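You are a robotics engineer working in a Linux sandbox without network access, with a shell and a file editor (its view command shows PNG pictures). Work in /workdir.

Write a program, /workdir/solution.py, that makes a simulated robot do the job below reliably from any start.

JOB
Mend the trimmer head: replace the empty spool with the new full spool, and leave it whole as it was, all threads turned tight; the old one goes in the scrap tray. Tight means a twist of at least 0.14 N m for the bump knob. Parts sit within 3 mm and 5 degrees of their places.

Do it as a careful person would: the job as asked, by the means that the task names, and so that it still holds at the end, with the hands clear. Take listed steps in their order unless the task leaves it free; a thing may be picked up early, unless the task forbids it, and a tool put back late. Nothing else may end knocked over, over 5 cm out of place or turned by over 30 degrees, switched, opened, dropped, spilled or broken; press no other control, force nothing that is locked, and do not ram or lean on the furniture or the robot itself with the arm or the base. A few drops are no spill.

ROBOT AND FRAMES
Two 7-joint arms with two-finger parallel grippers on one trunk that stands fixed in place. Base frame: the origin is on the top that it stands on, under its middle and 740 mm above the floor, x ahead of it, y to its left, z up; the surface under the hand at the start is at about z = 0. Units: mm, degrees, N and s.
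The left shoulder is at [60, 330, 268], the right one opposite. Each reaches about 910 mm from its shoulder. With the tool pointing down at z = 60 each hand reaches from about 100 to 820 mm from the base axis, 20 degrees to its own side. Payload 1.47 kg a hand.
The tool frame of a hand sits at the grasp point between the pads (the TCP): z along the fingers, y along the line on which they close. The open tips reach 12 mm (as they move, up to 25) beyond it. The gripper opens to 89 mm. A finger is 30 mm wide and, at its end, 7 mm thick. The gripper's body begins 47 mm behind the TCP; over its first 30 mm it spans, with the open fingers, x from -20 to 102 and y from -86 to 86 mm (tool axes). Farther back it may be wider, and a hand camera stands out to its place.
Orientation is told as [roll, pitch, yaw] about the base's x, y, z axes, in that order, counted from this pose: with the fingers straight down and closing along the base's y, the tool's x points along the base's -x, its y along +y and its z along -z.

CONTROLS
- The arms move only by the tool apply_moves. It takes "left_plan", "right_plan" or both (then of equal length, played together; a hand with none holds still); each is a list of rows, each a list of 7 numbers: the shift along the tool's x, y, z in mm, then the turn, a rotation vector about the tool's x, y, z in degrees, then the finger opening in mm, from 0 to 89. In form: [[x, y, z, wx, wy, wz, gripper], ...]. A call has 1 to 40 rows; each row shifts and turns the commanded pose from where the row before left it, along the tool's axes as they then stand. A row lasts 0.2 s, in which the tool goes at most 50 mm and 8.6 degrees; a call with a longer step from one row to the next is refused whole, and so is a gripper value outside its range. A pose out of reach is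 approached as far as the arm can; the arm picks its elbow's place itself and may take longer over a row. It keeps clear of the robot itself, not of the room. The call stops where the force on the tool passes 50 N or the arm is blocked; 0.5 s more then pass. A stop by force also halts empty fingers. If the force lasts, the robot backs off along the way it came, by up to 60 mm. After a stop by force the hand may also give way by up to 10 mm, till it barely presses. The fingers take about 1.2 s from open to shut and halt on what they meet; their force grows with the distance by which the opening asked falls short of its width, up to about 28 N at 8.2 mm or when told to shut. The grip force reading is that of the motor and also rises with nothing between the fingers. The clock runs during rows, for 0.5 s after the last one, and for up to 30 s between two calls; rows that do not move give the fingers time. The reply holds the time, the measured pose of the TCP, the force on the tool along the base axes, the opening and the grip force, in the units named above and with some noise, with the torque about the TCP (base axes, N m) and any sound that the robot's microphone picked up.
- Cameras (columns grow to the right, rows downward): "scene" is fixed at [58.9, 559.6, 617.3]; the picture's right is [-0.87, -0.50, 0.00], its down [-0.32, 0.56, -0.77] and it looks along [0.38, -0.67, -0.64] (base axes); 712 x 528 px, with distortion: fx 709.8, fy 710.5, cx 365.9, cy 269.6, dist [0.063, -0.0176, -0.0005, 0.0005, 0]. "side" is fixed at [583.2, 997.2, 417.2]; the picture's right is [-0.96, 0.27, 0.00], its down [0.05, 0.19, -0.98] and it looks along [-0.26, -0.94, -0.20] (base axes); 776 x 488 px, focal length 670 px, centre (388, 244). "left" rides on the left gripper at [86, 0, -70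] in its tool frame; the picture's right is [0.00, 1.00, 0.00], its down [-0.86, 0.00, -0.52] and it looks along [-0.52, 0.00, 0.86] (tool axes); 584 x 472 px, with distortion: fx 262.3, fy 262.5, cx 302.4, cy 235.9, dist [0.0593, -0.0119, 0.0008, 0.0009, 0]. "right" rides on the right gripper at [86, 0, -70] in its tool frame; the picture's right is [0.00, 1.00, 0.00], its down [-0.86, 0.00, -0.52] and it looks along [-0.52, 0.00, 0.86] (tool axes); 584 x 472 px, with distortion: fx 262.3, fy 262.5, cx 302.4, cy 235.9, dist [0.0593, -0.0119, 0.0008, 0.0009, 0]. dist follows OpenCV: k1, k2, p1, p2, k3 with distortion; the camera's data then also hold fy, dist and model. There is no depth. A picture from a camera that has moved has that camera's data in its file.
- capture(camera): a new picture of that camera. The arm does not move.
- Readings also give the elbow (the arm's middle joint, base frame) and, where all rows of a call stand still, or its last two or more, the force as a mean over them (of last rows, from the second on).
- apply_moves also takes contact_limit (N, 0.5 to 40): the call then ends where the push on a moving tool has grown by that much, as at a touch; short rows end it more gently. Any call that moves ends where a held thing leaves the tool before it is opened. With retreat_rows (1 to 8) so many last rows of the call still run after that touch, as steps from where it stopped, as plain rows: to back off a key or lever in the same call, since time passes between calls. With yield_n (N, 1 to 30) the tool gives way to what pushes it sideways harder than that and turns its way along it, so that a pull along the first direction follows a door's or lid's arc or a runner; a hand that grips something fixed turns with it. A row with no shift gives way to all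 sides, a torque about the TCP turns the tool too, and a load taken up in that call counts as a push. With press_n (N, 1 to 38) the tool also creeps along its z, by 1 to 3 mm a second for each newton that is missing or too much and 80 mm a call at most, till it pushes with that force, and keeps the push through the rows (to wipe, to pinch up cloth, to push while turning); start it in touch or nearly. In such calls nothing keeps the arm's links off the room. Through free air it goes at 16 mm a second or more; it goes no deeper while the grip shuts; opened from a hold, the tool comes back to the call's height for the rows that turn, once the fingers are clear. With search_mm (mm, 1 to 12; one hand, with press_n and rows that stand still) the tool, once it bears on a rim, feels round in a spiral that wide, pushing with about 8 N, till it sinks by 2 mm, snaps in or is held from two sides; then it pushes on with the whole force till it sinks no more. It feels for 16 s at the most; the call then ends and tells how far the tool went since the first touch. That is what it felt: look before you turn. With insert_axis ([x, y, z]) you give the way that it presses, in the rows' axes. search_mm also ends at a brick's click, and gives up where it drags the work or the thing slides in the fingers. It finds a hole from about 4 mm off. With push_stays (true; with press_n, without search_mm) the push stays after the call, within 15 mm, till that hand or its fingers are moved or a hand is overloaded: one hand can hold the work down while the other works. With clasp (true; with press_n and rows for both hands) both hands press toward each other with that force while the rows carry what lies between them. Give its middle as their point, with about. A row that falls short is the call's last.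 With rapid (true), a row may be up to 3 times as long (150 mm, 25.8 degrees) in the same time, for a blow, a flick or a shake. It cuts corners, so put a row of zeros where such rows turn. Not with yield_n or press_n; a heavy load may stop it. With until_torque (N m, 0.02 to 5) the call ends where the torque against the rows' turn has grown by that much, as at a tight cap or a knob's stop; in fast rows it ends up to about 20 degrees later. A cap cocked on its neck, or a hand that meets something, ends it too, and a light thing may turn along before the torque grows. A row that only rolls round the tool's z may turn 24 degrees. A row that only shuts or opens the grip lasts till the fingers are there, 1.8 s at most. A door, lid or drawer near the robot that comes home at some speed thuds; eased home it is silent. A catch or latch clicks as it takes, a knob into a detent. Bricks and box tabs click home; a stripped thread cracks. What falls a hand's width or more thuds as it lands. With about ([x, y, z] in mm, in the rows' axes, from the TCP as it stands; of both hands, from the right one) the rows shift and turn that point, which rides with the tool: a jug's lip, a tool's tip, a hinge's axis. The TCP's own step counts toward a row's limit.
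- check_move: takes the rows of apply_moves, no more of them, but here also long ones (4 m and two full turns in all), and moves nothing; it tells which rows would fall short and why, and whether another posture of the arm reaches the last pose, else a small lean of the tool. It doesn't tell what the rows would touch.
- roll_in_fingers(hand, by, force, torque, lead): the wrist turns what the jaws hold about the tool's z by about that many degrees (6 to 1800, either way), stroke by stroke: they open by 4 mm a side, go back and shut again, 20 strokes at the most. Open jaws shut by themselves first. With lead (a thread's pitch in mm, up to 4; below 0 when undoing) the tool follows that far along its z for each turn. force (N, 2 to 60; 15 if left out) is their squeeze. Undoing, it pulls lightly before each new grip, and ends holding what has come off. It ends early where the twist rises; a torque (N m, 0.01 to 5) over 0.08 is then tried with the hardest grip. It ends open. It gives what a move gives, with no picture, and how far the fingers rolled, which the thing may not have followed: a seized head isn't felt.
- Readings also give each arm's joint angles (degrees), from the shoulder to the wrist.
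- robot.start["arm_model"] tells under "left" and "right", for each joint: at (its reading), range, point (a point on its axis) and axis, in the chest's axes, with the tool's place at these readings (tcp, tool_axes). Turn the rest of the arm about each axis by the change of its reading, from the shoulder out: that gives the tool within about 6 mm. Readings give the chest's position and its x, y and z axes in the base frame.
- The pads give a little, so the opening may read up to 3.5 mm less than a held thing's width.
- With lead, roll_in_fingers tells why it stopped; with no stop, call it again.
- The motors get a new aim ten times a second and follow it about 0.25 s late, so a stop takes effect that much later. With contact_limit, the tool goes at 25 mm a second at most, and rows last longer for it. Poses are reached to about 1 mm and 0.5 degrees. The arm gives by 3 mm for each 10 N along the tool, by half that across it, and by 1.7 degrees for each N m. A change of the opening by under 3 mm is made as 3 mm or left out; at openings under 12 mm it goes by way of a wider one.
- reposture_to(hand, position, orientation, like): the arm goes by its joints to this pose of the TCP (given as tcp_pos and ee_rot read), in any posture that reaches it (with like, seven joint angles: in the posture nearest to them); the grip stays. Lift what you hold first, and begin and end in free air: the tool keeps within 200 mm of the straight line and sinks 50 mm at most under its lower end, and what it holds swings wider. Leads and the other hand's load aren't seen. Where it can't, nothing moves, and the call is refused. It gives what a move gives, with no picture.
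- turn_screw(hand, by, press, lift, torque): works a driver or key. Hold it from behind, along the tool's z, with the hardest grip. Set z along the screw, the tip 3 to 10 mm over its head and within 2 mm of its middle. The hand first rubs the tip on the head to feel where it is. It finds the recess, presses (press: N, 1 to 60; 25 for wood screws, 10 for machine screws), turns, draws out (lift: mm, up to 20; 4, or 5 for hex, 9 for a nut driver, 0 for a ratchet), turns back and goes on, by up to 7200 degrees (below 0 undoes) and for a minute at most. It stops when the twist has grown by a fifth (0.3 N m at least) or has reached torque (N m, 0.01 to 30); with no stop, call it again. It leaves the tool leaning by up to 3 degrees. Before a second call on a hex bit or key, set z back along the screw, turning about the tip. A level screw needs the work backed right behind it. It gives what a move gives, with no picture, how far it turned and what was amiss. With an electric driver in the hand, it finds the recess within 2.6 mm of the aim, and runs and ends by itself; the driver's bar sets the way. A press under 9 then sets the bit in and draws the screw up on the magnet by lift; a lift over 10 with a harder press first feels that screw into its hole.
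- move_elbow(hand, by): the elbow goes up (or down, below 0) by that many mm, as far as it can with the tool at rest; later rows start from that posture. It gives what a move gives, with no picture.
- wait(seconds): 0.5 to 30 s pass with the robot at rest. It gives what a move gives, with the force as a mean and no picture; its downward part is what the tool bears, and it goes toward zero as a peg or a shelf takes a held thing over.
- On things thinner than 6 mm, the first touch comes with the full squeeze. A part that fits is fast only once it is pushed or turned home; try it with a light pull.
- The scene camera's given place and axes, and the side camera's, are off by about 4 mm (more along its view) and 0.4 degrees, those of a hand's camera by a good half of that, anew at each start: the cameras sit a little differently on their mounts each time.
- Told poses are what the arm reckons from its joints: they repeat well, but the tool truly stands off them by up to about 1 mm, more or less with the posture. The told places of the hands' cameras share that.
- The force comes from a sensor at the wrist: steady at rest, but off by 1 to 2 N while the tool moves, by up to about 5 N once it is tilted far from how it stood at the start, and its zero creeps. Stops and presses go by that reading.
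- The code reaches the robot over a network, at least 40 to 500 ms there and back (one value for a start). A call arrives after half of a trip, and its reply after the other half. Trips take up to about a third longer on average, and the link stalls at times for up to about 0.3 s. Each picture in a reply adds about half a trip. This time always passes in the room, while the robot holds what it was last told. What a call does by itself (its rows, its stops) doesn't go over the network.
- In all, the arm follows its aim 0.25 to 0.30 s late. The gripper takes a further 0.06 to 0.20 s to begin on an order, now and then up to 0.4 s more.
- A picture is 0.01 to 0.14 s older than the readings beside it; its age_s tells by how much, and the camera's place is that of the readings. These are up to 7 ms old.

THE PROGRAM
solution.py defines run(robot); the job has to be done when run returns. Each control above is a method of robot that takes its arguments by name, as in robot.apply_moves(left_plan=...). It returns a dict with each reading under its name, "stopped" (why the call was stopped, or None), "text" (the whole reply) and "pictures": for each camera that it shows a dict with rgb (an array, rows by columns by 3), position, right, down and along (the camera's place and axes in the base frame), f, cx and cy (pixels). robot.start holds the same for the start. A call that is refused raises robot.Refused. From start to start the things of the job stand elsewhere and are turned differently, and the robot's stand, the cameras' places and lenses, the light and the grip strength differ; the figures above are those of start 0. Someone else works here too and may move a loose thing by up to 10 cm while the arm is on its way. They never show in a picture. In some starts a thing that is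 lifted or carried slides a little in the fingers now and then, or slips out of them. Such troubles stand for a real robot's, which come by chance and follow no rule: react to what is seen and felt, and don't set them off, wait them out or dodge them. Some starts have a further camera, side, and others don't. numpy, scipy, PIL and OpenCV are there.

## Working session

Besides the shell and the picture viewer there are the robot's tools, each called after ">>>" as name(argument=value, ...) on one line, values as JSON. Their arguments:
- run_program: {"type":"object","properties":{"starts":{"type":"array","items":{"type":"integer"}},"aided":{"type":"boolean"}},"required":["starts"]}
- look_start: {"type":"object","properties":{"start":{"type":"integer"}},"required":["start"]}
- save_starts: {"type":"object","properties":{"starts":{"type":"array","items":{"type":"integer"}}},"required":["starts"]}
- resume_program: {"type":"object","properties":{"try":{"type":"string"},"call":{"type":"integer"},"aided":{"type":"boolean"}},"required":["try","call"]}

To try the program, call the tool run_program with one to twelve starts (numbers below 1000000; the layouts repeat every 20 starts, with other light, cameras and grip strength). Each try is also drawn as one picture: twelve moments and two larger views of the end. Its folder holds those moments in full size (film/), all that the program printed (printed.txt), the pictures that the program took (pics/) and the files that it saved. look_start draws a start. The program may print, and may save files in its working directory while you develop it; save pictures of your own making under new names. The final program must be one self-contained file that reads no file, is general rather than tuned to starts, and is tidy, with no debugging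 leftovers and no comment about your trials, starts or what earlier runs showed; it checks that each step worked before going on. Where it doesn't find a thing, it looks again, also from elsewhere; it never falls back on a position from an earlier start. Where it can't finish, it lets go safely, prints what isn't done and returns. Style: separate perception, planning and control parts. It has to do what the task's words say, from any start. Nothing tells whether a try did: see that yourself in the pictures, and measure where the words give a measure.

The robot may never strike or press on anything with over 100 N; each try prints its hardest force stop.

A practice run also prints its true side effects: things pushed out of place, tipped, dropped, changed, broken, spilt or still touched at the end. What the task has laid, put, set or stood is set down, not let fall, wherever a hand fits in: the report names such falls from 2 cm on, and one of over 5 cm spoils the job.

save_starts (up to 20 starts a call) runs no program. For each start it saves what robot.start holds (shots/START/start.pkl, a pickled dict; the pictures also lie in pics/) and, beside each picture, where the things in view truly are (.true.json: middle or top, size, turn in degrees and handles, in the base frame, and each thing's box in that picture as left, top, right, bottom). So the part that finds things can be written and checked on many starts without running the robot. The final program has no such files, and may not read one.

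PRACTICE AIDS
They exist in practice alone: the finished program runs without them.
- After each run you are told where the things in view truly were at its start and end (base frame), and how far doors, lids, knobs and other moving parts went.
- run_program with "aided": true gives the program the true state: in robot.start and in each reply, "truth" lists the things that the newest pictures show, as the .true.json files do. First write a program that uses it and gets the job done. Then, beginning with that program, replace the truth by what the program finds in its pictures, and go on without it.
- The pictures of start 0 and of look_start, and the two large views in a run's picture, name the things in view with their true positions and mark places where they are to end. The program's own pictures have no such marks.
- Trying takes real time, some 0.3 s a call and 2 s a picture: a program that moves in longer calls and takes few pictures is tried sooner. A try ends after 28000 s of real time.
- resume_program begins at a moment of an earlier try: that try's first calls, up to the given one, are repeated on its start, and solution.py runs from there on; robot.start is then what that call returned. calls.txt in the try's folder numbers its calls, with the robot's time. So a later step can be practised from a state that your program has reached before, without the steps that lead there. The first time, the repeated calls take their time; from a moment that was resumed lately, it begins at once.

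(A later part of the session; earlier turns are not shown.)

```bash
cd /workdir && cat src/p4_job.py src/debug.py src/cfg.py src/drop.py
```

```text
# ======================================================================================
# Control: the job
# ======================================================================================

LEFT_PARKING = Aim(np.array([330.0, 520.0, 400.0]), 70.0)
LOOKOUTS = (HOME, *(Aim(np.array(place, float), 180.0) for place in
                    ((320, 20, 360), (290, 170, 350), (240, -80, 330), (370, -200, 350))))
TRAVEL = 180.0              # height of the grasp point at which a held part clears the head
ALOFT = 250.0               # the same for moves by the joints, which may sag
STROKE = (70.0, 250.0)      # the yaws between which the hand turns the knob
KNOB_GRIP = 123.5           # the fingers hold the knob here and stay above the cover's collar
TIGHT = 0.32                # more than the thread's friction, so the knob is on its seat
HANGING = np.diag([-1.0, 1.0, -1.0])


class Job:
    def __init__(self, robot):
        self.robot = robot
        self.hand, self.left = Hand(robot, "right"), Hand(robot, "left")
        self.bench = Bench()
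        self.tint, self.mount = None, np.zeros(6)
        self.fallen = set()         # parts that may lie anyhow near their last place
        self.hold = None            # pose of the carried part in the hand
        self.thread_turns = None    # how many turns took the knob off

    # ---- going and looking ----

    def over_head(self, z, yaw):
        return Aim(np.array([*self.bench.head, z]), yaw)

    def travel(self, aim, *further):
        """Go up and across to above the aim, in a posture that leaves room for it and the further aims."""
        hand, high = self.hand, aim.at_height(max(aim.position[2], TRAVEL))
        hand.rise(TRAVEL)
        if self.bench.head is not None and not hand.has_room(high, aim, *further):
            hand.move(self.over_head(ALOFT, EASY_YAW), pace=30)
            hand.reposture(self.over_head(ALOFT, EASY_YAW))
        hand.move(high, pace=30 if hand.carrying else 45)

    def first_in_reach(self, aims):
        """The first of the aims that the hand can come down to, or None."""
        start = self.hand.aim.at_height(max(self.hand.height, TRAVEL))
        return next((aim for aim in aims
                     if self.hand.can_reach(start, aim.at_height(max(aim.position[2], TRAVEL)), aim)), None)

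    def look(self):
        picture = self.robot.capture(camera="right")["pictures"]["right"]
        if self.tint is None:
            self.tint = table_tint(picture["rgb"])
        view = View(picture, self.hand.pose, self.hand.opening, self.tint, self.mount)
        self.bench.see(view)
        return view

    def views_from(self, lookouts):
        for lookout in lookouts:
            if self.first_in_reach([lookout]):
                self.travel(lookout)
                yield self.look()

    def survey(self):
        """Find the head, the tray and the full spool, from as many lookouts as it takes."""
        self.left.move(LEFT_PARKING)
        self.hand.reposture(HOME)
        bench, sightings = self.bench, []
        for view in self.views_from(LOOKOUTS):
            fits = [fit for fit in find_upright(view, COVER_DISC, COVER.seat) if fit.fill > 0.55]
            for fit in fits:
                if bench.head is None and any(np.linalg.norm(fit.pose.xy - xy) < 10 for xy in sightings):
                    bench.head = fit.pose.xy
            sightings += [fit.pose.xy for fit in fits]
            bench.tray = find_tray(view) or bench.tray
            spool = self.spot(view, FULL_SPOOL)
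            if spool:
                bench.places[FULL_SPOOL] = spool
            if bench.head is not None and bench.tray and FULL_SPOOL in bench.places:
                self.hand.elbow_limit = bench.right_edge + ELBOW_BULK
                return
        raise GiveUp("the head, the tray and the full spool were not all found")

    def measure_head(self):
        """Find the head's axis and correct the camera's mount, by looking from three sides."""
        views = list(self.views_from(self.over_head(TRAVEL, yaw) for yaw in (235, 160, STROKE[0])))
        fit, self.mount = calibrate(views, self.bench.head)
        note("head", fit.pose, fit, self.mount)
        if fit.outline < 0.6:
            raise GiveUp("the head could not be measured")
        self.bench.head = fit.pose.xy

    def seen_height(self, view, part):
        """The height at which the view shows the part on the head's axis, or None."""
        fit = fit_pose([view], part, Pose.upright(self.bench.head, part.seat), (0, 0, 10, 0, 0, 0))
        note("seen", part.name, fit.pose, fit)
        return fit.pose.origin[2] if fit.fill > 0.6 and fit.outline > 0.3 else None

    def spot(self, view, part):
        """The pose of the part if the view shows it standing on the table, else None."""
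        fit = best_of(fit for fit in find_upright(view, part, 0) if fit.score > CERTAIN and fit.seen > 0.7)
        return fit and fit.pose

    def find_standing(self, part, near):
        lookouts = (Aim(np.array([*near, TRAVEL]), EASY_YAW), *LOOKOUTS)
        return next(filter(None, (self.spot(view, part) for view in self.views_from(lookouts))), None)

    def find_lying(self, part, near):
        views = list(self.views_from(Aim(np.array([*near, ALOFT]), yaw) for yaw in (100, 160, 220)))
        views += itertools.islice(self.views_from(LOOKOUTS), max(2 - len(views), 0))
        fit = find_fallen(views, part, near)
        note("! fallen", part.name, *((fit.pose, fit.pose.tilt, fit) if fit else ()))
        return fit.pose if fit and fit.score > 0.4 else None

    def find(self, part):
        """Look for the part round its last place, and from elsewhere if it isn't there."""
        near = self.bench.places[part].xy
        for search in (self.find_standing, self.find_lying)[::-1 if part in self.fallen else 1]:
            pose = search(part, near)
            if pose:
                self.bench.places[part] = pose
                return pose
        raise GiveUp(f"the {part.name} was not found")

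    def check_hold(self):
        """See whether the carried part has slid in the fingers, and note how it sits now."""
        view, was = self.look(), self.hold
        self.hold = fit_held(view, self.hand.carrying, self.hold)
        note("hold", self.hand.carrying.name, self.hold, "was", was)
        return view

    # ---- taking and putting ----

    def take(self, part, pose, aim):
        """Go down round the part, grip it and lift it a little. Returns whether the fingers hold it."""
        hand = self.hand
        hand.settle(aim.at_height(hand.aim.position[2]))
        if hand.feel(aim):
            return False
        hand.set_opening(SHUT)
        if abs(hand.opening - part.width) > 3.5:
            hand.set_opening(open_for(part))
            return False
        hand.carrying = part
        self.hold = hold_after_grip(hand.pose, pose)
        self.bench.places.pop(part, None)
        self.fallen.discard(part)
        if hand.feel(aim.at_height(aim.position[2] + 12), pace=2, limit=20):
            raise GiveUp(f"the {part.name} is stuck")
        hand.rise(TRAVEL, pace=15)
        return True

    def pick(self, part):
        """Take the part from wherever it is by now."""
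        hand = self.hand
        hand.set_opening(open_for(part))
        for _ in range(5):
            pose = self.find(part)
            if pose.tilt > 35:
                raise GiveUp(f"the {part.name} has turned over")
            aim = self.first_in_reach(rank_grips(self.bench, part, pose))
            if aim is None:
                raise GiveUp(f"the {part.name} is out of reach")
            self.travel(aim)
            if hand.feel(aim.at_height(aim.position[2] + 35)):
                continue
            fit = fit_pose([self.look()], part, pose, (8, 8, 0, 0, 0, 0))
            if fit.score > 0.4:
                if self.take(part, fit.pose, Aim(aim.position + fit.pose.origin - pose.origin, aim.yaw, aim.lean)):
                    return
                self.fallen.add(part)
        raise GiveUp(f"the {part.name} could not be picked up")

    def lift_off(self, part):
        """Take the cover or the spool off the head."""
        aim = self.over_head(part.seat + part.grip, EASY_YAW)
        self.hand.set_opening(open_for(part))
        for _ in range(3):
            self.travel(aim)
            self.hand.move(aim.at_height(STUD_TOP + 35))
            if self.take(part, Pose.upright(self.bench.head, part.seat), aim):
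                return
        raise GiveUp(f"the {part.name} could not be gripped in the head")

    def bring(self, part, take, put):
        """Take the part and put it. If it slips out on the way, pick it up where it fell and go on."""
        for _ in range(5):
            try:
                take(part)
                return put(part)
            except Lost:
                note("! lost", part.name, self.hand.pose)
                self.bench.places[part] = Pose.upright(self.hand.pose.xy, 0)
                self.fallen.add(part)
                take = self.pick
        raise GiveUp(f"the {part.name} keeps slipping out")

    def lower(self, xy, floor, yaw):
        """Lower the carried part until it bears on something. Returns how far above floor that is."""
        hand, aim = self.hand, aim_to_stand(self.hold, xy, floor, yaw)
        rest = aim.position[2]
        if hand.height < rest + 9 or not hand.feel(aim.at_height(rest + 7)):
            hand.feel(aim.at_height(rest - 8), pace=1.5, limit=3.5)
        return hand.height - rest

    def let_go(self):
        """Open the fingers and rise clear of the part."""
        self.hand.set_opening(open_for(self.hand.carrying))
        self.hand.rise(TRAVEL)

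    def shows_bare(self, view, xy):
        """Whether the view shows nothing but table where the carried part is to stand."""
        part = self.hand.carrying
        shown = view.unhidden * (1 - cv2.dilate(view.silhouette(part, view.hand.then(self.hold)), np.ones((15, 15))))
        needed = (self.bench.distance_to(xy) < part.radius + 5) & (view.from_above(shown, 0) > 0.9)
        other = np.sum(needed & (view.from_above(view.masks["table"], 0) < 0.5))
        note("free", needed.sum(), other)
        return other < 8 + 0.1 * needed.sum()

    def put_down(self, spots, floor, is_ready):
        """Stand the carried part on the first spot in reach. Returns that spot, and whether it stands."""
        part = self.hand.carrying
        aim = self.first_in_reach(aim_to_stand(self.hold, xy, floor, yaw) for xy, yaw in spots)
        if aim is None:
            raise GiveUp(f"there is no place in reach for the {part.name}")
        xy = aim.pose.then(self.hold).xy
        self.travel(aim)
        if not is_ready(self.check_hold(), xy) or self.lower(xy, floor, aim.yaw) > 7:
            return xy, False
        self.let_go()
        self.bench.places[part] = Pose.upright(xy, floor)
        return xy, True

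    def set_aside(self, part):
        """Stand the carried part on a bare spot of the table."""
        for _ in range(4):
            spots = rank_spots(self.bench, part, next_part=COVER if part is KNOB else None)
            xy, stands = self.put_down(spots, 0, self.shows_bare)
            if stands:
                self.find(part)
                return
            self.bench.block(xy, part.radius)
        raise GiveUp(f"there is no place to put the {part.name}")

    def put_in_tray(self, part):
        bench = self.bench
        for _ in range(4):
            if self.put_down(rank_tray_spots(bench.tray), TRAY_FLOOR, lambda view, xy: bench.tray.shows_in(view))[1]:
                note("in tray", judge([self.look()], part, bench.places[part]))
                return
            bench.tray = next(filter(None, map(find_tray, self.views_from(LOOKOUTS))), bench.tray)
        raise GiveUp("the empty spool could not be put in the tray")

    def put_on_head(self, rest, yaw, *further):
        """Slide the carried part down the head's axis until its underside is at the height rest."""
        hand, part = self.hand, self.hand.carrying
        for _ in range(3):
            self.travel(aim_to_stand(self.hold, self.bench.head, rest, yaw), *further)
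            self.check_hold()
            entry = aim_to_stand(self.hold, self.bench.head, STUD_TOP + 6, yaw)
            hand.move(entry, pace=20)
            hand.settle(entry)
            xy = self.bench.head
            for _ in range(5):
                above = self.lower(xy, rest, yaw)
                note("above", above)
                if above < 3.5:
                    return
                before = hand.height
                hand.still(3, press_n=5)
                if hand.height > before - 2:
                    hand.still(3, press_n=7, search_mm=6)
                if hand.height > before - 1.5:
                    break
                xy = hand.pose.then(self.hold).xy
        raise GiveUp(f"the {part.name} doesn't go on")

    # ---- the cover's snap and the knob's thread ----

    def snap_cover(self, yaw):
        """Press on the cover's disc with both fingertips until it has snapped in."""
        hand, opening = self.hand, 70.0
        seated = COVER.seat + COVER_DISC.height + fingertip_reach(opening)
        hand.set_opening(opening)
        for force in (20, 23, 26):
            hand.settle(self.over_head(seated + 5, yaw))
            hand.feel(self.over_head(seated - 4, yaw), pace=1.5, limit=3)
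            note("cover touch", hand.height - seated)
            hand.still(8, press_n=force)
            snapped = hand.heard("snap")
            hand.move(self.over_head(seated + 9, yaw), pace=4)
            hand.feel(self.over_head(seated - 4, yaw), pace=1.5, limit=3)
            note("cover touch after", hand.height - seated, snapped)
            if snapped:
                hand.rise(TRAVEL)
                return
        raise GiveUp("the cover doesn't snap in")

    def regrip_knob(self, yaw, z):
        """Let go of the knob, turn the hand back to this yaw and grip it again."""
        hand = self.hand
        hand.set_opening(KNOB.width + 13)
        if abs(hand.aim.yaw - yaw) > 8:
            hand.roll(hand.aim.yaw - yaw, pace=23)
        hand.move(self.over_head(z, yaw))
        hand.set_opening(SHUT)
        if abs(hand.opening - KNOB.width) > 3.5:
            raise GiveUp("the knob is not between the fingers")

    def knob_holds(self, lift):
        """Pull lightly on the gripped knob. Returns whether the thread keeps it from rising that far."""
        hand, before = self.hand, self.hand.aim
        held = hand.feel(before.at_height(hand.height + lift), pace=0.7, limit=3)
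        note("pull", held, hand.height - before.position[2])
        if held:
            hand.move(before)
        return held

    def unscrew(self, knob):
        hand, (first, last) = self.hand, STROKE
        hand.set_opening(KNOB.width + 13)
        self.travel(self.over_head(KNOB_GRIP, first), self.over_head(KNOB_GRIP, last))
        if hand.feel(self.over_head(KNOB_GRIP, first)):
            raise GiveUp("something is in the way of the knob")
        for stroke in range(1, 25):
            self.regrip_knob(first, KNOB_GRIP)
            hand.roll(first - last, pace=12 if stroke == 1 else 20, lead=THREAD_PITCH)
            self.thread_turns = stroke * (last - first) / 360
            grip_height = hand.height - THREAD_START
            if self.thread_turns >= 4 and not self.knob_holds(lift=12):
                hand.carrying = KNOB
                self.hold = Pose(np.array([0, 0, grip_height]), HANGING)
                hand.rise(TRAVEL, pace=15)
                return
        raise GiveUp("the knob doesn't come off")

    def twist_home(self, zero):
        """Turn the knob on degree by degree. Returns whether the twist has reached TIGHT."""
        hand = self.hand
        for _ in range(45):
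            if hand.aim.yaw < STROKE[0] - 10:
                self.regrip_knob(EASY_YAW, KNOB_GRIP)
            hand.roll(1, pace=1)
            if hand.twist - zero >= TIGHT:
                note("twist", hand.twist - zero, hand.aim.yaw)
                return True
        return False

    def screw_knob(self):
        """Screw on the knob that the hand holds on the stud."""
        hand, (last, first) = self.hand, STROKE
        hand.carrying = None
        zero, turns, threaded = hand.twist, 0.0, False
        for _ in range(24):
            start = hand.aim.yaw
            push = {} if threaded else {"press_n": 4}
            nearly_home = turns > self.thread_turns - 1.6
            stop = hand.roll(start - last, 7 if nearly_home else 14, THREAD_PITCH, until_torque=0.1, **push)
            turns += (start - hand.aim.yaw) / 360
            if stop and self.twist_home(zero):
                note("turns", turns, self.thread_turns)
                hand.set_opening(KNOB.width + 13)
                return
            if not threaded and turns > 0.9:
                threaded = self.knob_holds(lift=4)
            self.regrip_knob(first, KNOB_GRIP if threaded else THREAD_START + KNOB.grip)
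        raise GiveUp("the knob doesn't get tight")

    # ---- the steps ----

    def remove_knob(self):
        self.bring(KNOB, self.unscrew, self.set_aside)

    def remove_cover(self):
        self.bring(COVER, self.lift_off, self.set_aside)

    def scrap_spool(self):
        self.bring(EMPTY_SPOOL, self.lift_off, self.put_in_tray)

    def fit_spool(self):
        self.bring(FULL_SPOOL, self.pick, lambda part: self.put_on_head(part.seat, EASY_YAW))
        self.let_go()
        note("spool height", self.seen_height(self.look(), FULL_SPOOL))

    def fit_cover(self):
        self.bring(COVER, self.pick, lambda part: self.put_on_head(part.seat + 1.5, EASY_YAW))
        self.snap_cover(EASY_YAW)
        note("cover height", self.seen_height(self.look(), COVER))

    def fit_knob(self):
        stroke = [self.over_head(z, yaw) for z, yaw in ((TRAVEL, STROKE[1]), (KNOB_GRIP, STROKE[0] - 10))]
        self.bring(KNOB, self.pick, lambda part: self.put_on_head(THREAD_START, STROKE[1], *stroke))
        self.screw_knob()
        self.travel(self.over_head(TRAVEL, EASY_YAW))
        note("knob height", self.seen_height(self.look(), KNOB))

    def withdraw(self):
        self.hand.set_opening(WIDE)
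        self.hand.move(self.over_head(330, EASY_YAW))
        self.look()


def run(robot):
    job = Job(robot)
    steps = [("find the things", job.survey),
             ("measure the head", job.measure_head),
             ("take off the knob", job.remove_knob),
             ("take off the cover", job.remove_cover),
             ("put the empty spool in the scrap tray", job.scrap_spool),
             ("put in the full spool", job.fit_spool),
             ("snap on the cover", job.fit_cover),
             ("screw the knob tight", job.fit_knob),
             ("take the hand away", job.withdraw)]
    for number, (name, step) in enumerate(steps):
        note("STEP", name)
        try:
            step()
        except (GiveUp, robot.Refused) as trouble:
            print(f"Stopped: {trouble}. Not done: {'; '.join(name for name, _ in steps[number:])}.")
            return
    print("The spool is changed and the knob is tight.")


# ---- development logging ----
_LOG = open("log.txt", "w")
def _fmt(a):
    if isinstance(a, Pose): return f"{np.round(a.origin, 1)} ax{np.round(np.degrees(np.arcsin(a.axes[:2, 2])), 1)}"
    if isinstance(a, Fit): return f"o{a.outline:.2f} f{a.fill:.2f} s{a.seen:.2f}"
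    if isinstance(a, (float, np.floating)): return f"{a:.2f}"
    if isinstance(a, np.ndarray): return str(np.round(a, 2))
    return str(a)
def note(*a):
    print("#", *map(_fmt, a), file=_LOG, flush=True)
class _Spy:
    def __init__(s, robot):
        s.r = robot; s.start = robot.start; s.Refused = robot.Refused; s.n = 0; s.last = robot.start; s.shots = []
    def __getattr__(s, name):
        def call(**k):
            s.n += 1
            r = getattr(s.r, name)(**k)
            opts = {a: b for a, b in k.items() if not a.endswith("_plan") and a not in ("hand", "camera", "like", "orientation")}
            if name == "capture":
                import pickle
                T = {t["name"]: t for t in r.get("truth", []) if "centre" in t}
                pic = r["pictures"][k["camera"]]
                s.shots.append(dict(n=s.n, cam={a: b for a, b in pic.items() if a != "rgb"}, truth=T, pos=s.last["right_tcp_pos"], rot=s.last["right_ee_rot"], w=s.last["right_width"]))
                pickle.dump(s.shots, open("shots.pkl", "wb"))
                line = f"pic{len(s.shots)} " + " ".join(f"{a.split()[0]}{[int(v) for v in T[a]['centre']]}t{T[a]['tilt']}y{T[a]['yaw']:.0f}" for a in ("bump knob", "spool cover", "empty spool", "full spool", "scrap tray") if a in T)
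            elif name == "check_move":
                line = r["text"][:160].replace("\n", " ")
            else:
                s.last = r; h = "left" if "left_plan" in k else "right"
                extra = [l[:230] for l in r["text"].split("\n") if not l.startswith(("left_", "right_", "chest", "clock", "left joints", "right joints"))]
                line = f"t{r['clock']} r{len(k.get(h + '_plan', []))} {r[h + '_tcp_pos']} {r[h + '_ee_rot']} F{r[h + '_force']} Tz{r[h + '_ft_torque'][2]} w{r[h + '_width']} ey{r[h + '_elbow'][1]:.0f} {opts or ''} {extra or ''}"
            print(s.n, name[:5], line, file=_LOG, flush=True)
            return r
        return call
_run = run
def run(robot):
    _run(_Spy(robot))
DROP_PARTS = ("bump knob", "spool cover", "empty spool", "full spool"); DROP_SEED = 0; DROP_AT = (20, 400)

# ---- development: let parts fall on purpose ----
class _Dropper(_Spy):
    PARTS = DROP_PARTS
    def setup(s):
        import zlib
        s.rng = np.random.default_rng(zlib.crc32(s.start["pictures"]["right"]["rgb"].tobytes()) + DROP_SEED)
        s.carry = None; s.done = set()
    def apply_moves(s, **k):
        send = _Spy.__getattr__(s, "apply_moves")
        part = _JOB[0].hand.carrying if _JOB else None
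        if part is None or "right_plan" not in k or _STEP[0] in s.done or part.name not in s.PARTS:
            s.carry = None
            return send(**k)
        if s.carry is None:
            s.carry = s.rng.uniform(*DROP_AT)
        plan = k["right_plan"]
        for i, row in enumerate(plan):
            s.carry -= np.linalg.norm(row[:3])
            if s.carry < 0:
                s.done.add(_STEP[0])
                rows = [r for r in plan[:max(i - 1, 0)]] + [r[:6] + [part.width + 9] for r in plan[max(i - 1, 0):i + 3]]
                rows += [[0.0] * 6 + [part.width + 9]] * 2
                r = dict(send(**dict(k, right_plan=rows[:40])))
                r["stopped"] = "the held thing left the tool"
                return r
        return send(**k)
_JOB, _STEP = [], [None]
_init = Job.__init__
def _new(self, robot):
    _init(self, robot); _JOB.append(self)
Job.__init__ = _new
_note = note
def note(*a):
    if a[0] == "STEP": _STEP[0] = a[1]
    _note(*a)
def run(robot):
    spy = _Dropper(robot); spy.setup(); _run(spy)
```

```bash
cd /workdir && ls runs | tail -8 && cat ev.py && cat falls.py && ls runs/021* | head -20
```

```text
022_start60
022_start62
022_start64
022_start66
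022_start67
022_start68
022_start71
022_start79
"""summarise odd events in the logs of a run"""
import sys,glob,re,numpy as np
for f in sorted(glob.glob(f'runs/{sys.argv[1]}_*/log.txt')):
    out=[]; step=''
    for l in open(f):
        l=l.strip()
        if l.startswith('# STEP'): step=l[7:]
        if l.startswith('# hold'):
            m=re.findall(r'\[([^\]]*)\]',l); a,ax,b,bx=[np.array(x.split(),float) for x in m[:4]]
            o=float(l.split(' o')[-1].split()[0]) if ' o0' in l or ' o1' in l else 1
            if np.linalg.norm(a-b)>2.7 or np.linalg.norm(ax-bx)>4 or o<0.6: out.append(l[2:])
        elif l.startswith('# free'):
            n,k=map(float,l.split()[2:4])
            if k>8+0.05*n or n<50: out.append(l[2:]+' in '+step)
        elif l.startswith('# above') and abs(float(l.split()[2]))>2.5: out.append(l[2:]+' in '+step)
        elif l.startswith('# twist'): 
            if float(l.split()[2])>0.7: out.append(l[2:])
        elif l.startswith('# !'): out.append(l[2:])
        elif 'heard' in l and not re.search('heard: (pop|snap)',l): out.append(l.split()[0]+' '+l[l.index('heard'):][:60])
        elif 'left the tool' in l and 'snap on' not in step: out.append(l.split()[0]+' slip in '+step)
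        elif 'out of reach' in l or 'blocked' in l: out.append(l[:60]+' OUT OF REACH')
        elif ' repos' in l and not l.startswith('2 '): out.append(l.split()[0]+' repos')
    print(f.split('/')[1],'; '.join(out))
import sys,glob,re
for f in sorted(glob.glob(f'runs/{sys.argv[1]}_*/log.txt')):
    last=''
    for l in open(f):
        l=l.strip()
        if ' captu pic' in l: last=l
        if l.startswith('# ! lost'): print(f.split('/')[1][4:],'LOST',l[9:].split('ax')[0])
        if l.startswith('# ! fallen'):
            k=l.split()[3]; m=re.search(k+r'\[[^y]*',last)
            print('      ',last.split()[2],m.group(0) if m else None,'|',re.sub(r'ax\[[^]]*\]','',l[11:]).split(' ',2)[-1])
runs/021_start41:
calls.txt
film
film.png
log.txt
pics
printed.txt
shots.pkl
solution.py

runs/021_start44:
calls.txt
film
film.png
log.txt
pics
printed.txt
shots.pkl
solution.py
```

```bash
cd /workdir && grep -l "left the tool" runs/*/log.txt runs/*/*/log.txt 2>/dev/null | head -40; cat offrun.py
```

```text
runs/017_start42/log.txt
runs/019_start40/log.txt
runs/019_start42/log.txt
runs/019_start43/log.txt
runs/019_start45/log.txt
runs/019_start46/log.txt
runs/019_start49/log.txt
runs/021_start41/log.txt
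runs/021_start48/log.txt
runs/021_start50/log.txt
runs/021_start51/log.txt
runs/021_start52/log.txt
runs/021_start53/log.txt
runs/021_start54/log.txt
runs/021_start55/log.txt
runs/021_start56/log.txt
runs/021_start57/log.txt
runs/021_start58/log.txt
runs/022_start79/log.txt
from main import *
import pickle,glob,json,os
from PIL import Image
np.set_printoptions(precision=1,suppress=True,linewidth=220)
class Run:
    def __init__(s,d):
        s.d='/workdir/runs/'+d; s.shots=pickle.load(open(s.d+'/shots.pkl','rb'))
        s.files=sorted(glob.glob(s.d+'/pics/*right.png'))[-len(s.shots):]
        s.log=open(s.d+'/log.txt').read().split('\n')
        s.tint=table_tint(s.rgb(1)); s.mount=np.zeros(6); s.head=None
        for l in s.log:
            if l.startswith('# head'):
                s.mount=np.array(l.split('[')[-1].strip(']').split(),float); s.head=np.array(l.split('[')[1].split(']')[0].split(),float)[:2]
    def rgb(s,n): return np.array(Image.open(s.files[n-1]).convert('RGB'))
    def view(s,n):
        t=s.shots[n-1]
        return View(dict(t['cam'],rgb=s.rgb(n)),Pose(np.array(t['pos'],float),tool_axes(*t['rot'])),t['w'],s.tint,s.mount)
    def before(s,prefix):
        out=[];n=0
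        for l in s.log:
            if ' captu pic' in l: n=int(l.split('pic')[1].split()[0])
            if l.startswith(prefix): out.append(n)
        return out
def draw(im,view,part,pose,col=(255,0,255),k=1):
    for r,z in list(part.profile)+([(part.bore,part.height)] if part.bore else []):
        cv2.polylines(im,[np.round((view.project(pose.apply(ring(r,z)))+0.5)*k*16-8).astype(np.int32)],True,col,1,cv2.LINE_AA,4)
def sheet(ims,cols,out):
    h=max(i.shape[0] for i in ims); w=max(i.shape[1] for i in ims); rows=-(-len(ims)//cols)
    S=np.zeros((rows*h,cols*w,3),np.uint8)
    for n,i in enumerate(ims): S[n//cols*h:n//cols*h+i.shape[0],n%cols*w:n%cols*w+i.shape[1]]=i
    Image.fromarray(S).save(out)
def crop(view,point,half,k,fn=None):
    im=cv2.resize(view.rgb,None,fx=k,fy=k,interpolation=cv2.INTER_CUBIC)
    if fn: fn(im)
    u,v=(view.project(np.array(point,float))*k).astype(int); h=half*k
    im=np.pad(im,((h,h),(h,h),(0,0))); u=np.clip(u,0,im.shape[1]-2*h); v=np.clip(v,0,im.shape[0]-2*h)
    return im[v:v+2*h,u:u+2*h]
```

```bash
cd /workdir && for f in runs/021_start51 runs/022_start79; do echo == $f; grep -n -B5 -A2 "left the tool" $f/log.txt | cut -c1-330 | grep -v "chec" | head -50; done
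```

```text
== runs/021_start51
133-118 apply t186.4 r6 [344.0, 60.1, 179.6] [-0.1, 0.1, 159.9] F[-0.3, -0.5, -0.4] Tz0.01 w53.6 ey-105  
134-119 captu pic10 bump[184, -4, 12]t0y-65 spool[344, 60, 159]t0y-90 empty[308, -100, 70]t0y-90 full[207, 102, 26]t0y-137 scrap[368, -300, 16]t0y-90
135-# hold spool cover [-0.7  0.  34. ] ax[-0.2 -0. ] o0.95 f0.99 s0.81 was [ 0.   0.  33.8] ax[0. 0.]
136-# free 277 0
137:120 apply t189.1 r28 [344.2, 60.1, 128.8] [-0.1, 0.0, 159.9] F[0.2, -0.4, 0.2] Tz0.0 w30.1 ey-96 {'contact_limit': 5.0} ['heard: thud', 'stopped in row 11 (right hand): the held thing left the tool; the commanded pose is now the measured one']
138-121 apply t191.1 r1 [343.9, 60.2, 128.9] [0.0, 0.0, 160.0] F[-0.1, -0.3, -0.1] Tz-0.01 w88.7 ey-96  
139-122 apply t192.8 r5 [343.9, 60.2, 128.9] [0.0, 0.0, 160.0] F[-0.1, -0.2, 0.0] Tz-0.01 w88.7 ey-96  
== runs/022_start79
270-233 apply t465.1 r1 [169.1, 57.7, 89.2] [-0.1, 0.1, 160.1] F[-0.4, 0.2, -0.7] Tz0.01 w59.3 ey-233  
271-234 apply t466.3 r1 [168.1, 56.8, 88.9] [-0.1, 0.1, 160.1] F[-0.3, 0.3, -0.7] Tz0.01 w59.3 ey-234  
272-235 apply t468.9 r8 [168.8, 56.5, 53.8] [-0.1, 0.1, 160.0] F[-0.3, 0.2, -0.6] Tz0.0 w59.3 ey-212 {'contact_limit': 5.0} 
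273-236 apply t470.9 r1 [168.8, 56.4, 53.6] [-0.1, 0.1, 160.0] F[-0.3, 0.2, -0.5] Tz0.01 w40.3 ey-212  
274-237 apply t473.2 r6 [168.6, 56.5, 65.7] [-0.1, 0.1, 160.1] F[-0.3, 0.2, -1.4] Tz0.0 w40.3 ey-220 {'contact_limit': 20} 
275:238 apply t474.9 r8 [169.2, 56.7, 126.8] [0.0, 0.0, 160.0] F[0.2, -0.1, -0.9] Tz0.0 w0.0 ey-252  ['stopped in row 5 (right hand): the held thing left the tool; the commanded pose is now the measured one']
276-# ! lost full spool [169.2  56.7 126.8] ax[0. 0.]
277-239 apply t476.9 r1 [169.3, 56.8, 126.6] [0.1, -0.1, 160.0] F[0.0, 0.1, -1.0] Tz0.0 w59.3 ey-251  
--
353-# above -0.24
354-304 apply t601.0 r1 [307.6, -49.8, 102.1] [-0.1, -0.2, 160.1] F[-0.2, 0.2, -0.5] Tz0.0 w70.5 ey-267  
355-305 apply t603.3 r8 [308.2, -49.8, 97.5] [-0.1, -0.2, 160.1] F[-0.3, 0.3, 0.4] Tz0.01 w70.5 ey-268 {'contact_limit': 3} ["stopped in row 6 (right hand): the force on the tool changed by as much as was asked; the commanded pose now lies on the row's line, as far along as the tool got"]
356-# cover touch 1.90
357-306 apply t606.7 r8 [309.7, -46.3, 94.4] [0.2, 0.2, 160.0] F[-3.9, -0.6, 16.2] Tz0.28 w73.3 ey-269 {'press_n': 20} ['heard: snap']
358:307 apply t608.5 r3 [307.3, -51.9, 96.9] [0.0, 0.1, 160.0] F[-0.1, -0.5, 1.4] Tz0.0 w68.9 ey-268  ['stopped in row 3 (right hand): the held thing left the tool; the commanded pose is now the measured one']
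359-308 apply t609.9 r2 [307.9, -49.5, 104.3] [-0.1, 0.2, 159.9] F[-0.4, 0.2, -0.7] Tz0.01 w69.9 ey-268  
360-309 apply t612.4 r9 [307.8, -49.5, 96.7] [0.0, 0.1, 159.9] F[-0.5, 0.1, 0.3] Tz0.0 w69.9 ey-268 {'contact_limit': 3} ["stopped in row 7 (right hand): the force on the tool changed by as much as was asked; the commanded pose now lies on the row's line, as far along as the tool got"]
--
397-340 apply t668.6 r1 [212.0, 186.6, 61.5] [-1.9, 7.3, 159.9] F[-0.7, 0.2, -0.7] Tz0.02 w68.1 ey-131  
398-341 apply t670.0 r1 [212.0, 186.7, 61.4] [-1.9, 7.3, 159.9] F[-0.6, 0.1, -0.7] Tz0.01 w68.1 ey-131  
399-342 apply t672.5 r7 [212.6, 187.2, 26.9] [-1.9, 7.3, 159.9] F[-0.9, 0.3, -0.6] Tz0.01 w68.1 ey-116 {'contact_limit': 5.0} 
400-343 apply t675.1 r1 [212.4, 187.2, 26.4] [-1.6, 7.1, 160.0] F[-0.6, 0.1, -0.6] Tz0.01 w48.4 ey-116  
401-344 apply t677.5 r7 [212.1, 187.5, 38.3] [-1.6, 7.1, 160.0] F[-0.6, 0.2, -1.3] Tz0.01 w48.4 ey-120 {'contact_limit': 20} 
402:345 apply t679.9 r10 [212.4, 187.3, 133.3] [-1.8, 7.5, 159.9] F[-0.9, 0.2, -0.9] Tz0.01 w12.0 ey-158  ['stopped in row 7 (right hand): the held thing left the tool; the commanded pose is now the measured one']
403-# ! lost bump knob [212.4 187.3 133.3] ax[ 7.7 -0.9]
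404-346 apply t682.1 r1 [212.5, 187.2, 133.1] [-1.7, 7.5, 159.9] F[-0.8, -0.1, -1.0] Tz0.02 w68.1 ey-158  
```

```bash
cd /workdir && grep -h -E "^# (seen|in tray|cover touch|turns|twist|head|tray)" runs/02[12]*/log.txt | sed 's/ax\[[^]]*\]//' | sort | awk '{k=$2" "$3; if($2=="turns"||$2=="twist"||$2=="head"||$2=="tray")k=$2; $1="";$2=""; a[k]=a[k]"|"$0} END{for(k in a) print k": "a[k]"\n"}' | sed 's/\[ *[0-9.]* *-[0-9.]* /[/g; s/  */ /g; s/bump knob//g; s/full spool//g; s/spool cover//g' | cut -c1-1300
```

```text
twist: | 0.36 68.50| 0.39 68.90| 0.41 69.10| 0.45 69.30| 0.45 69.30| 0.56 68.40| 0.56 68.60| 0.67 69.50| 0.67 73.40| 0.72 196.50| 0.77 227.70

cover touch: | touch 1.60| touch 1.80| touch 1.90| touch 1.90| touch 1.90| touch 2.00| touch 2.00| touch 2.10| touch 2.10| touch 2.20| touch 2.30| touch after 0.40 True| touch after 0.70 True| touch after 0.70 True| touch after 0.80 True| touch after 0.80 True| touch after 0.80 True| touch after 0.90 True| touch after 0.90 True| touch after 1.00 True| touch after 1.10 True| touch after 1.10 True

in tray: | tray o0.32 f0.93 s1.00| tray o0.44 f0.91 s1.00| tray o0.54 f0.91 s1.00| tray o0.60 f0.92 s1.00| tray o0.61 f0.93 s1.00| tray o0.61 f0.94 s1.00| tray o0.67 f0.92 s1.00| tray o0.68 f0.90 s1.00| tray o0.70 f0.93 s1.00| tray o0.71 f0.90 s1.00| tray o0.71 f0.94 s1.00| tray o0.75 f0.92 s1.00| tray o0.79 f0.95 s1.00

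seen full: |  [45.5] o0.75 f1.00 s1.00|  [45.4] o0.62 f0.99 s1.00|  [44.8] o0.73 f1.00 s1.00|  [43.5] o0.75 f0.99 s1.00|  [44.3] o0.68 f0.99 s1.00|  [43.8] o0.59 f0.99 s1.00|  [44.4] o0.70 f1.00 s1.00|  [42.7] o0.52 f0.99 s1.00|  [45.8] o0.78 f0.99 s1.00|  [42.1] o0.54 f0.99 s1.00|  [43.2] o0.60 f0.99 s1.00|  [43.7] o0.60 f0.99 s1.00

seen spool: |  [67.3] o0.95 f1.00 s1.00|  [68. ] o0.98 f1.00 s1.00|  [67.7] o0.97 f1.00 s1.00|  [67.7] o1.00 f1.00 s1.00|  [67.8] o0.98 f1.00 s1.00|  [67.5] o0.87 f1.00 s1.00|  [67.7] o0.94 f1.00 s1.00|  [67.8] o0.87 f1.00 s1.00|  [67.4] o0.96 f1.00 s1.00|  [68.1] o0.99 f1.00 s1.00|  [67.5] o0.91 f1.00 s1.00

turns: | 5.95 6.50| 5.95 6.50| 5.95 6.50| 5.96 6.50| 5.96 6.50| 5.96 6.50| 5.96 6.50| 5.96 7.00| 5.97 6.50| 6.02 6.50| 6.11 6.50

head: | [68. ] o0.96 f0.69 s1.00 [3.41 2.41 -0. -0.01 0. ]| [68. ] o0.96 f0.68 s1.00 [ 2.53 0.23 -1.34 -0.01 0.04 0.01]| [68. ] o0.95 f0.68 s1.00 [-1.4 -0.93 0.03 -0.01 -0. ]| [68. ] o0.96 f0.68 s1.00 [-1.21 0.06 0.03 0.01]| [68. ] o0.94 f0.67 s1.00 [-0.38 0.94 0.02 -0.03 -0.01]| [68. ] o0.93 f0.68 s1.00 [-2.69 3.7 0.02 -0.02 -0. ]| [68. ] o0.95 f0.68 s1.00 [-0.13 0.03 0.03 0.01]| [68. ] o0.96 f0.68 s1.00 [0.59 3.79 0. -0.01 -0. ]| [68. ] o0.96 f0.68 s1.00 [0.93 2.13 -0. -0.01 0. ]| [68. ] o0.94 f0.68 s1.00 [4.82 0.06 0.01 -0. ]| [68. ] o0.94 f0.67 s1.00 [ 0.05 0.38 3.68 -0.01 0.01 0.01]| [68. ] o0.95 f0.68 s1.00 [5.57 0.01 0.01 -0. ]| [68. ] o0.94 f0.68 s1.00 [2.68 0.04 -0. -0. ]| [68. ] o0.95 f0.68 s1.00 [0.07 0.01 0.01 -0. ]| [68. ] o0.96 f0.68 s1.00 [2.12 -0.49 -0.01 -0.05 -0.01]| [68. ] o0.96 f0.68 s1.00 [-5.47 0.03 0.01 0. ]| [68. ] o0.95 f0.68 s1.00 [-1.66 0.02 0.03 0.01]| [68. ] o0.94 f0.68 s1.00 [ 1.23 0.7 -0.42 -0.02 0.01 -0. ]| [68. ] o0.95 f0.68 s1.00 [0.2 2. 0. -0.01 0. ]| [68. ] o0.95 f0.68 s1.00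 [ 1.08 1.18 2.38 -0.01 0.02 0. ]

tray: | 695 0| 709 0| 722 2| 726 2| 734 2| 745 3

seen bump: |  [95.6] o0.71 f0.82 s1.00|  [96.1] o0.81 f0.81 s1.00|  [95.4] o0.79 f0.83 s1.00|  [96.4] o0.78 f0.83 s1.00|  [95.7] o0.62 f0.82 s1.00|  [96.3] o0.79 f0.83 s1.00|  [95.9] o0.82 f0.83 s1.00|  [95. ] o0.78 f0.81 s1.00|  [95.8] o0.59 f0.83 s1.00|  [95.7] o0.73 f0.83 s1.00
```

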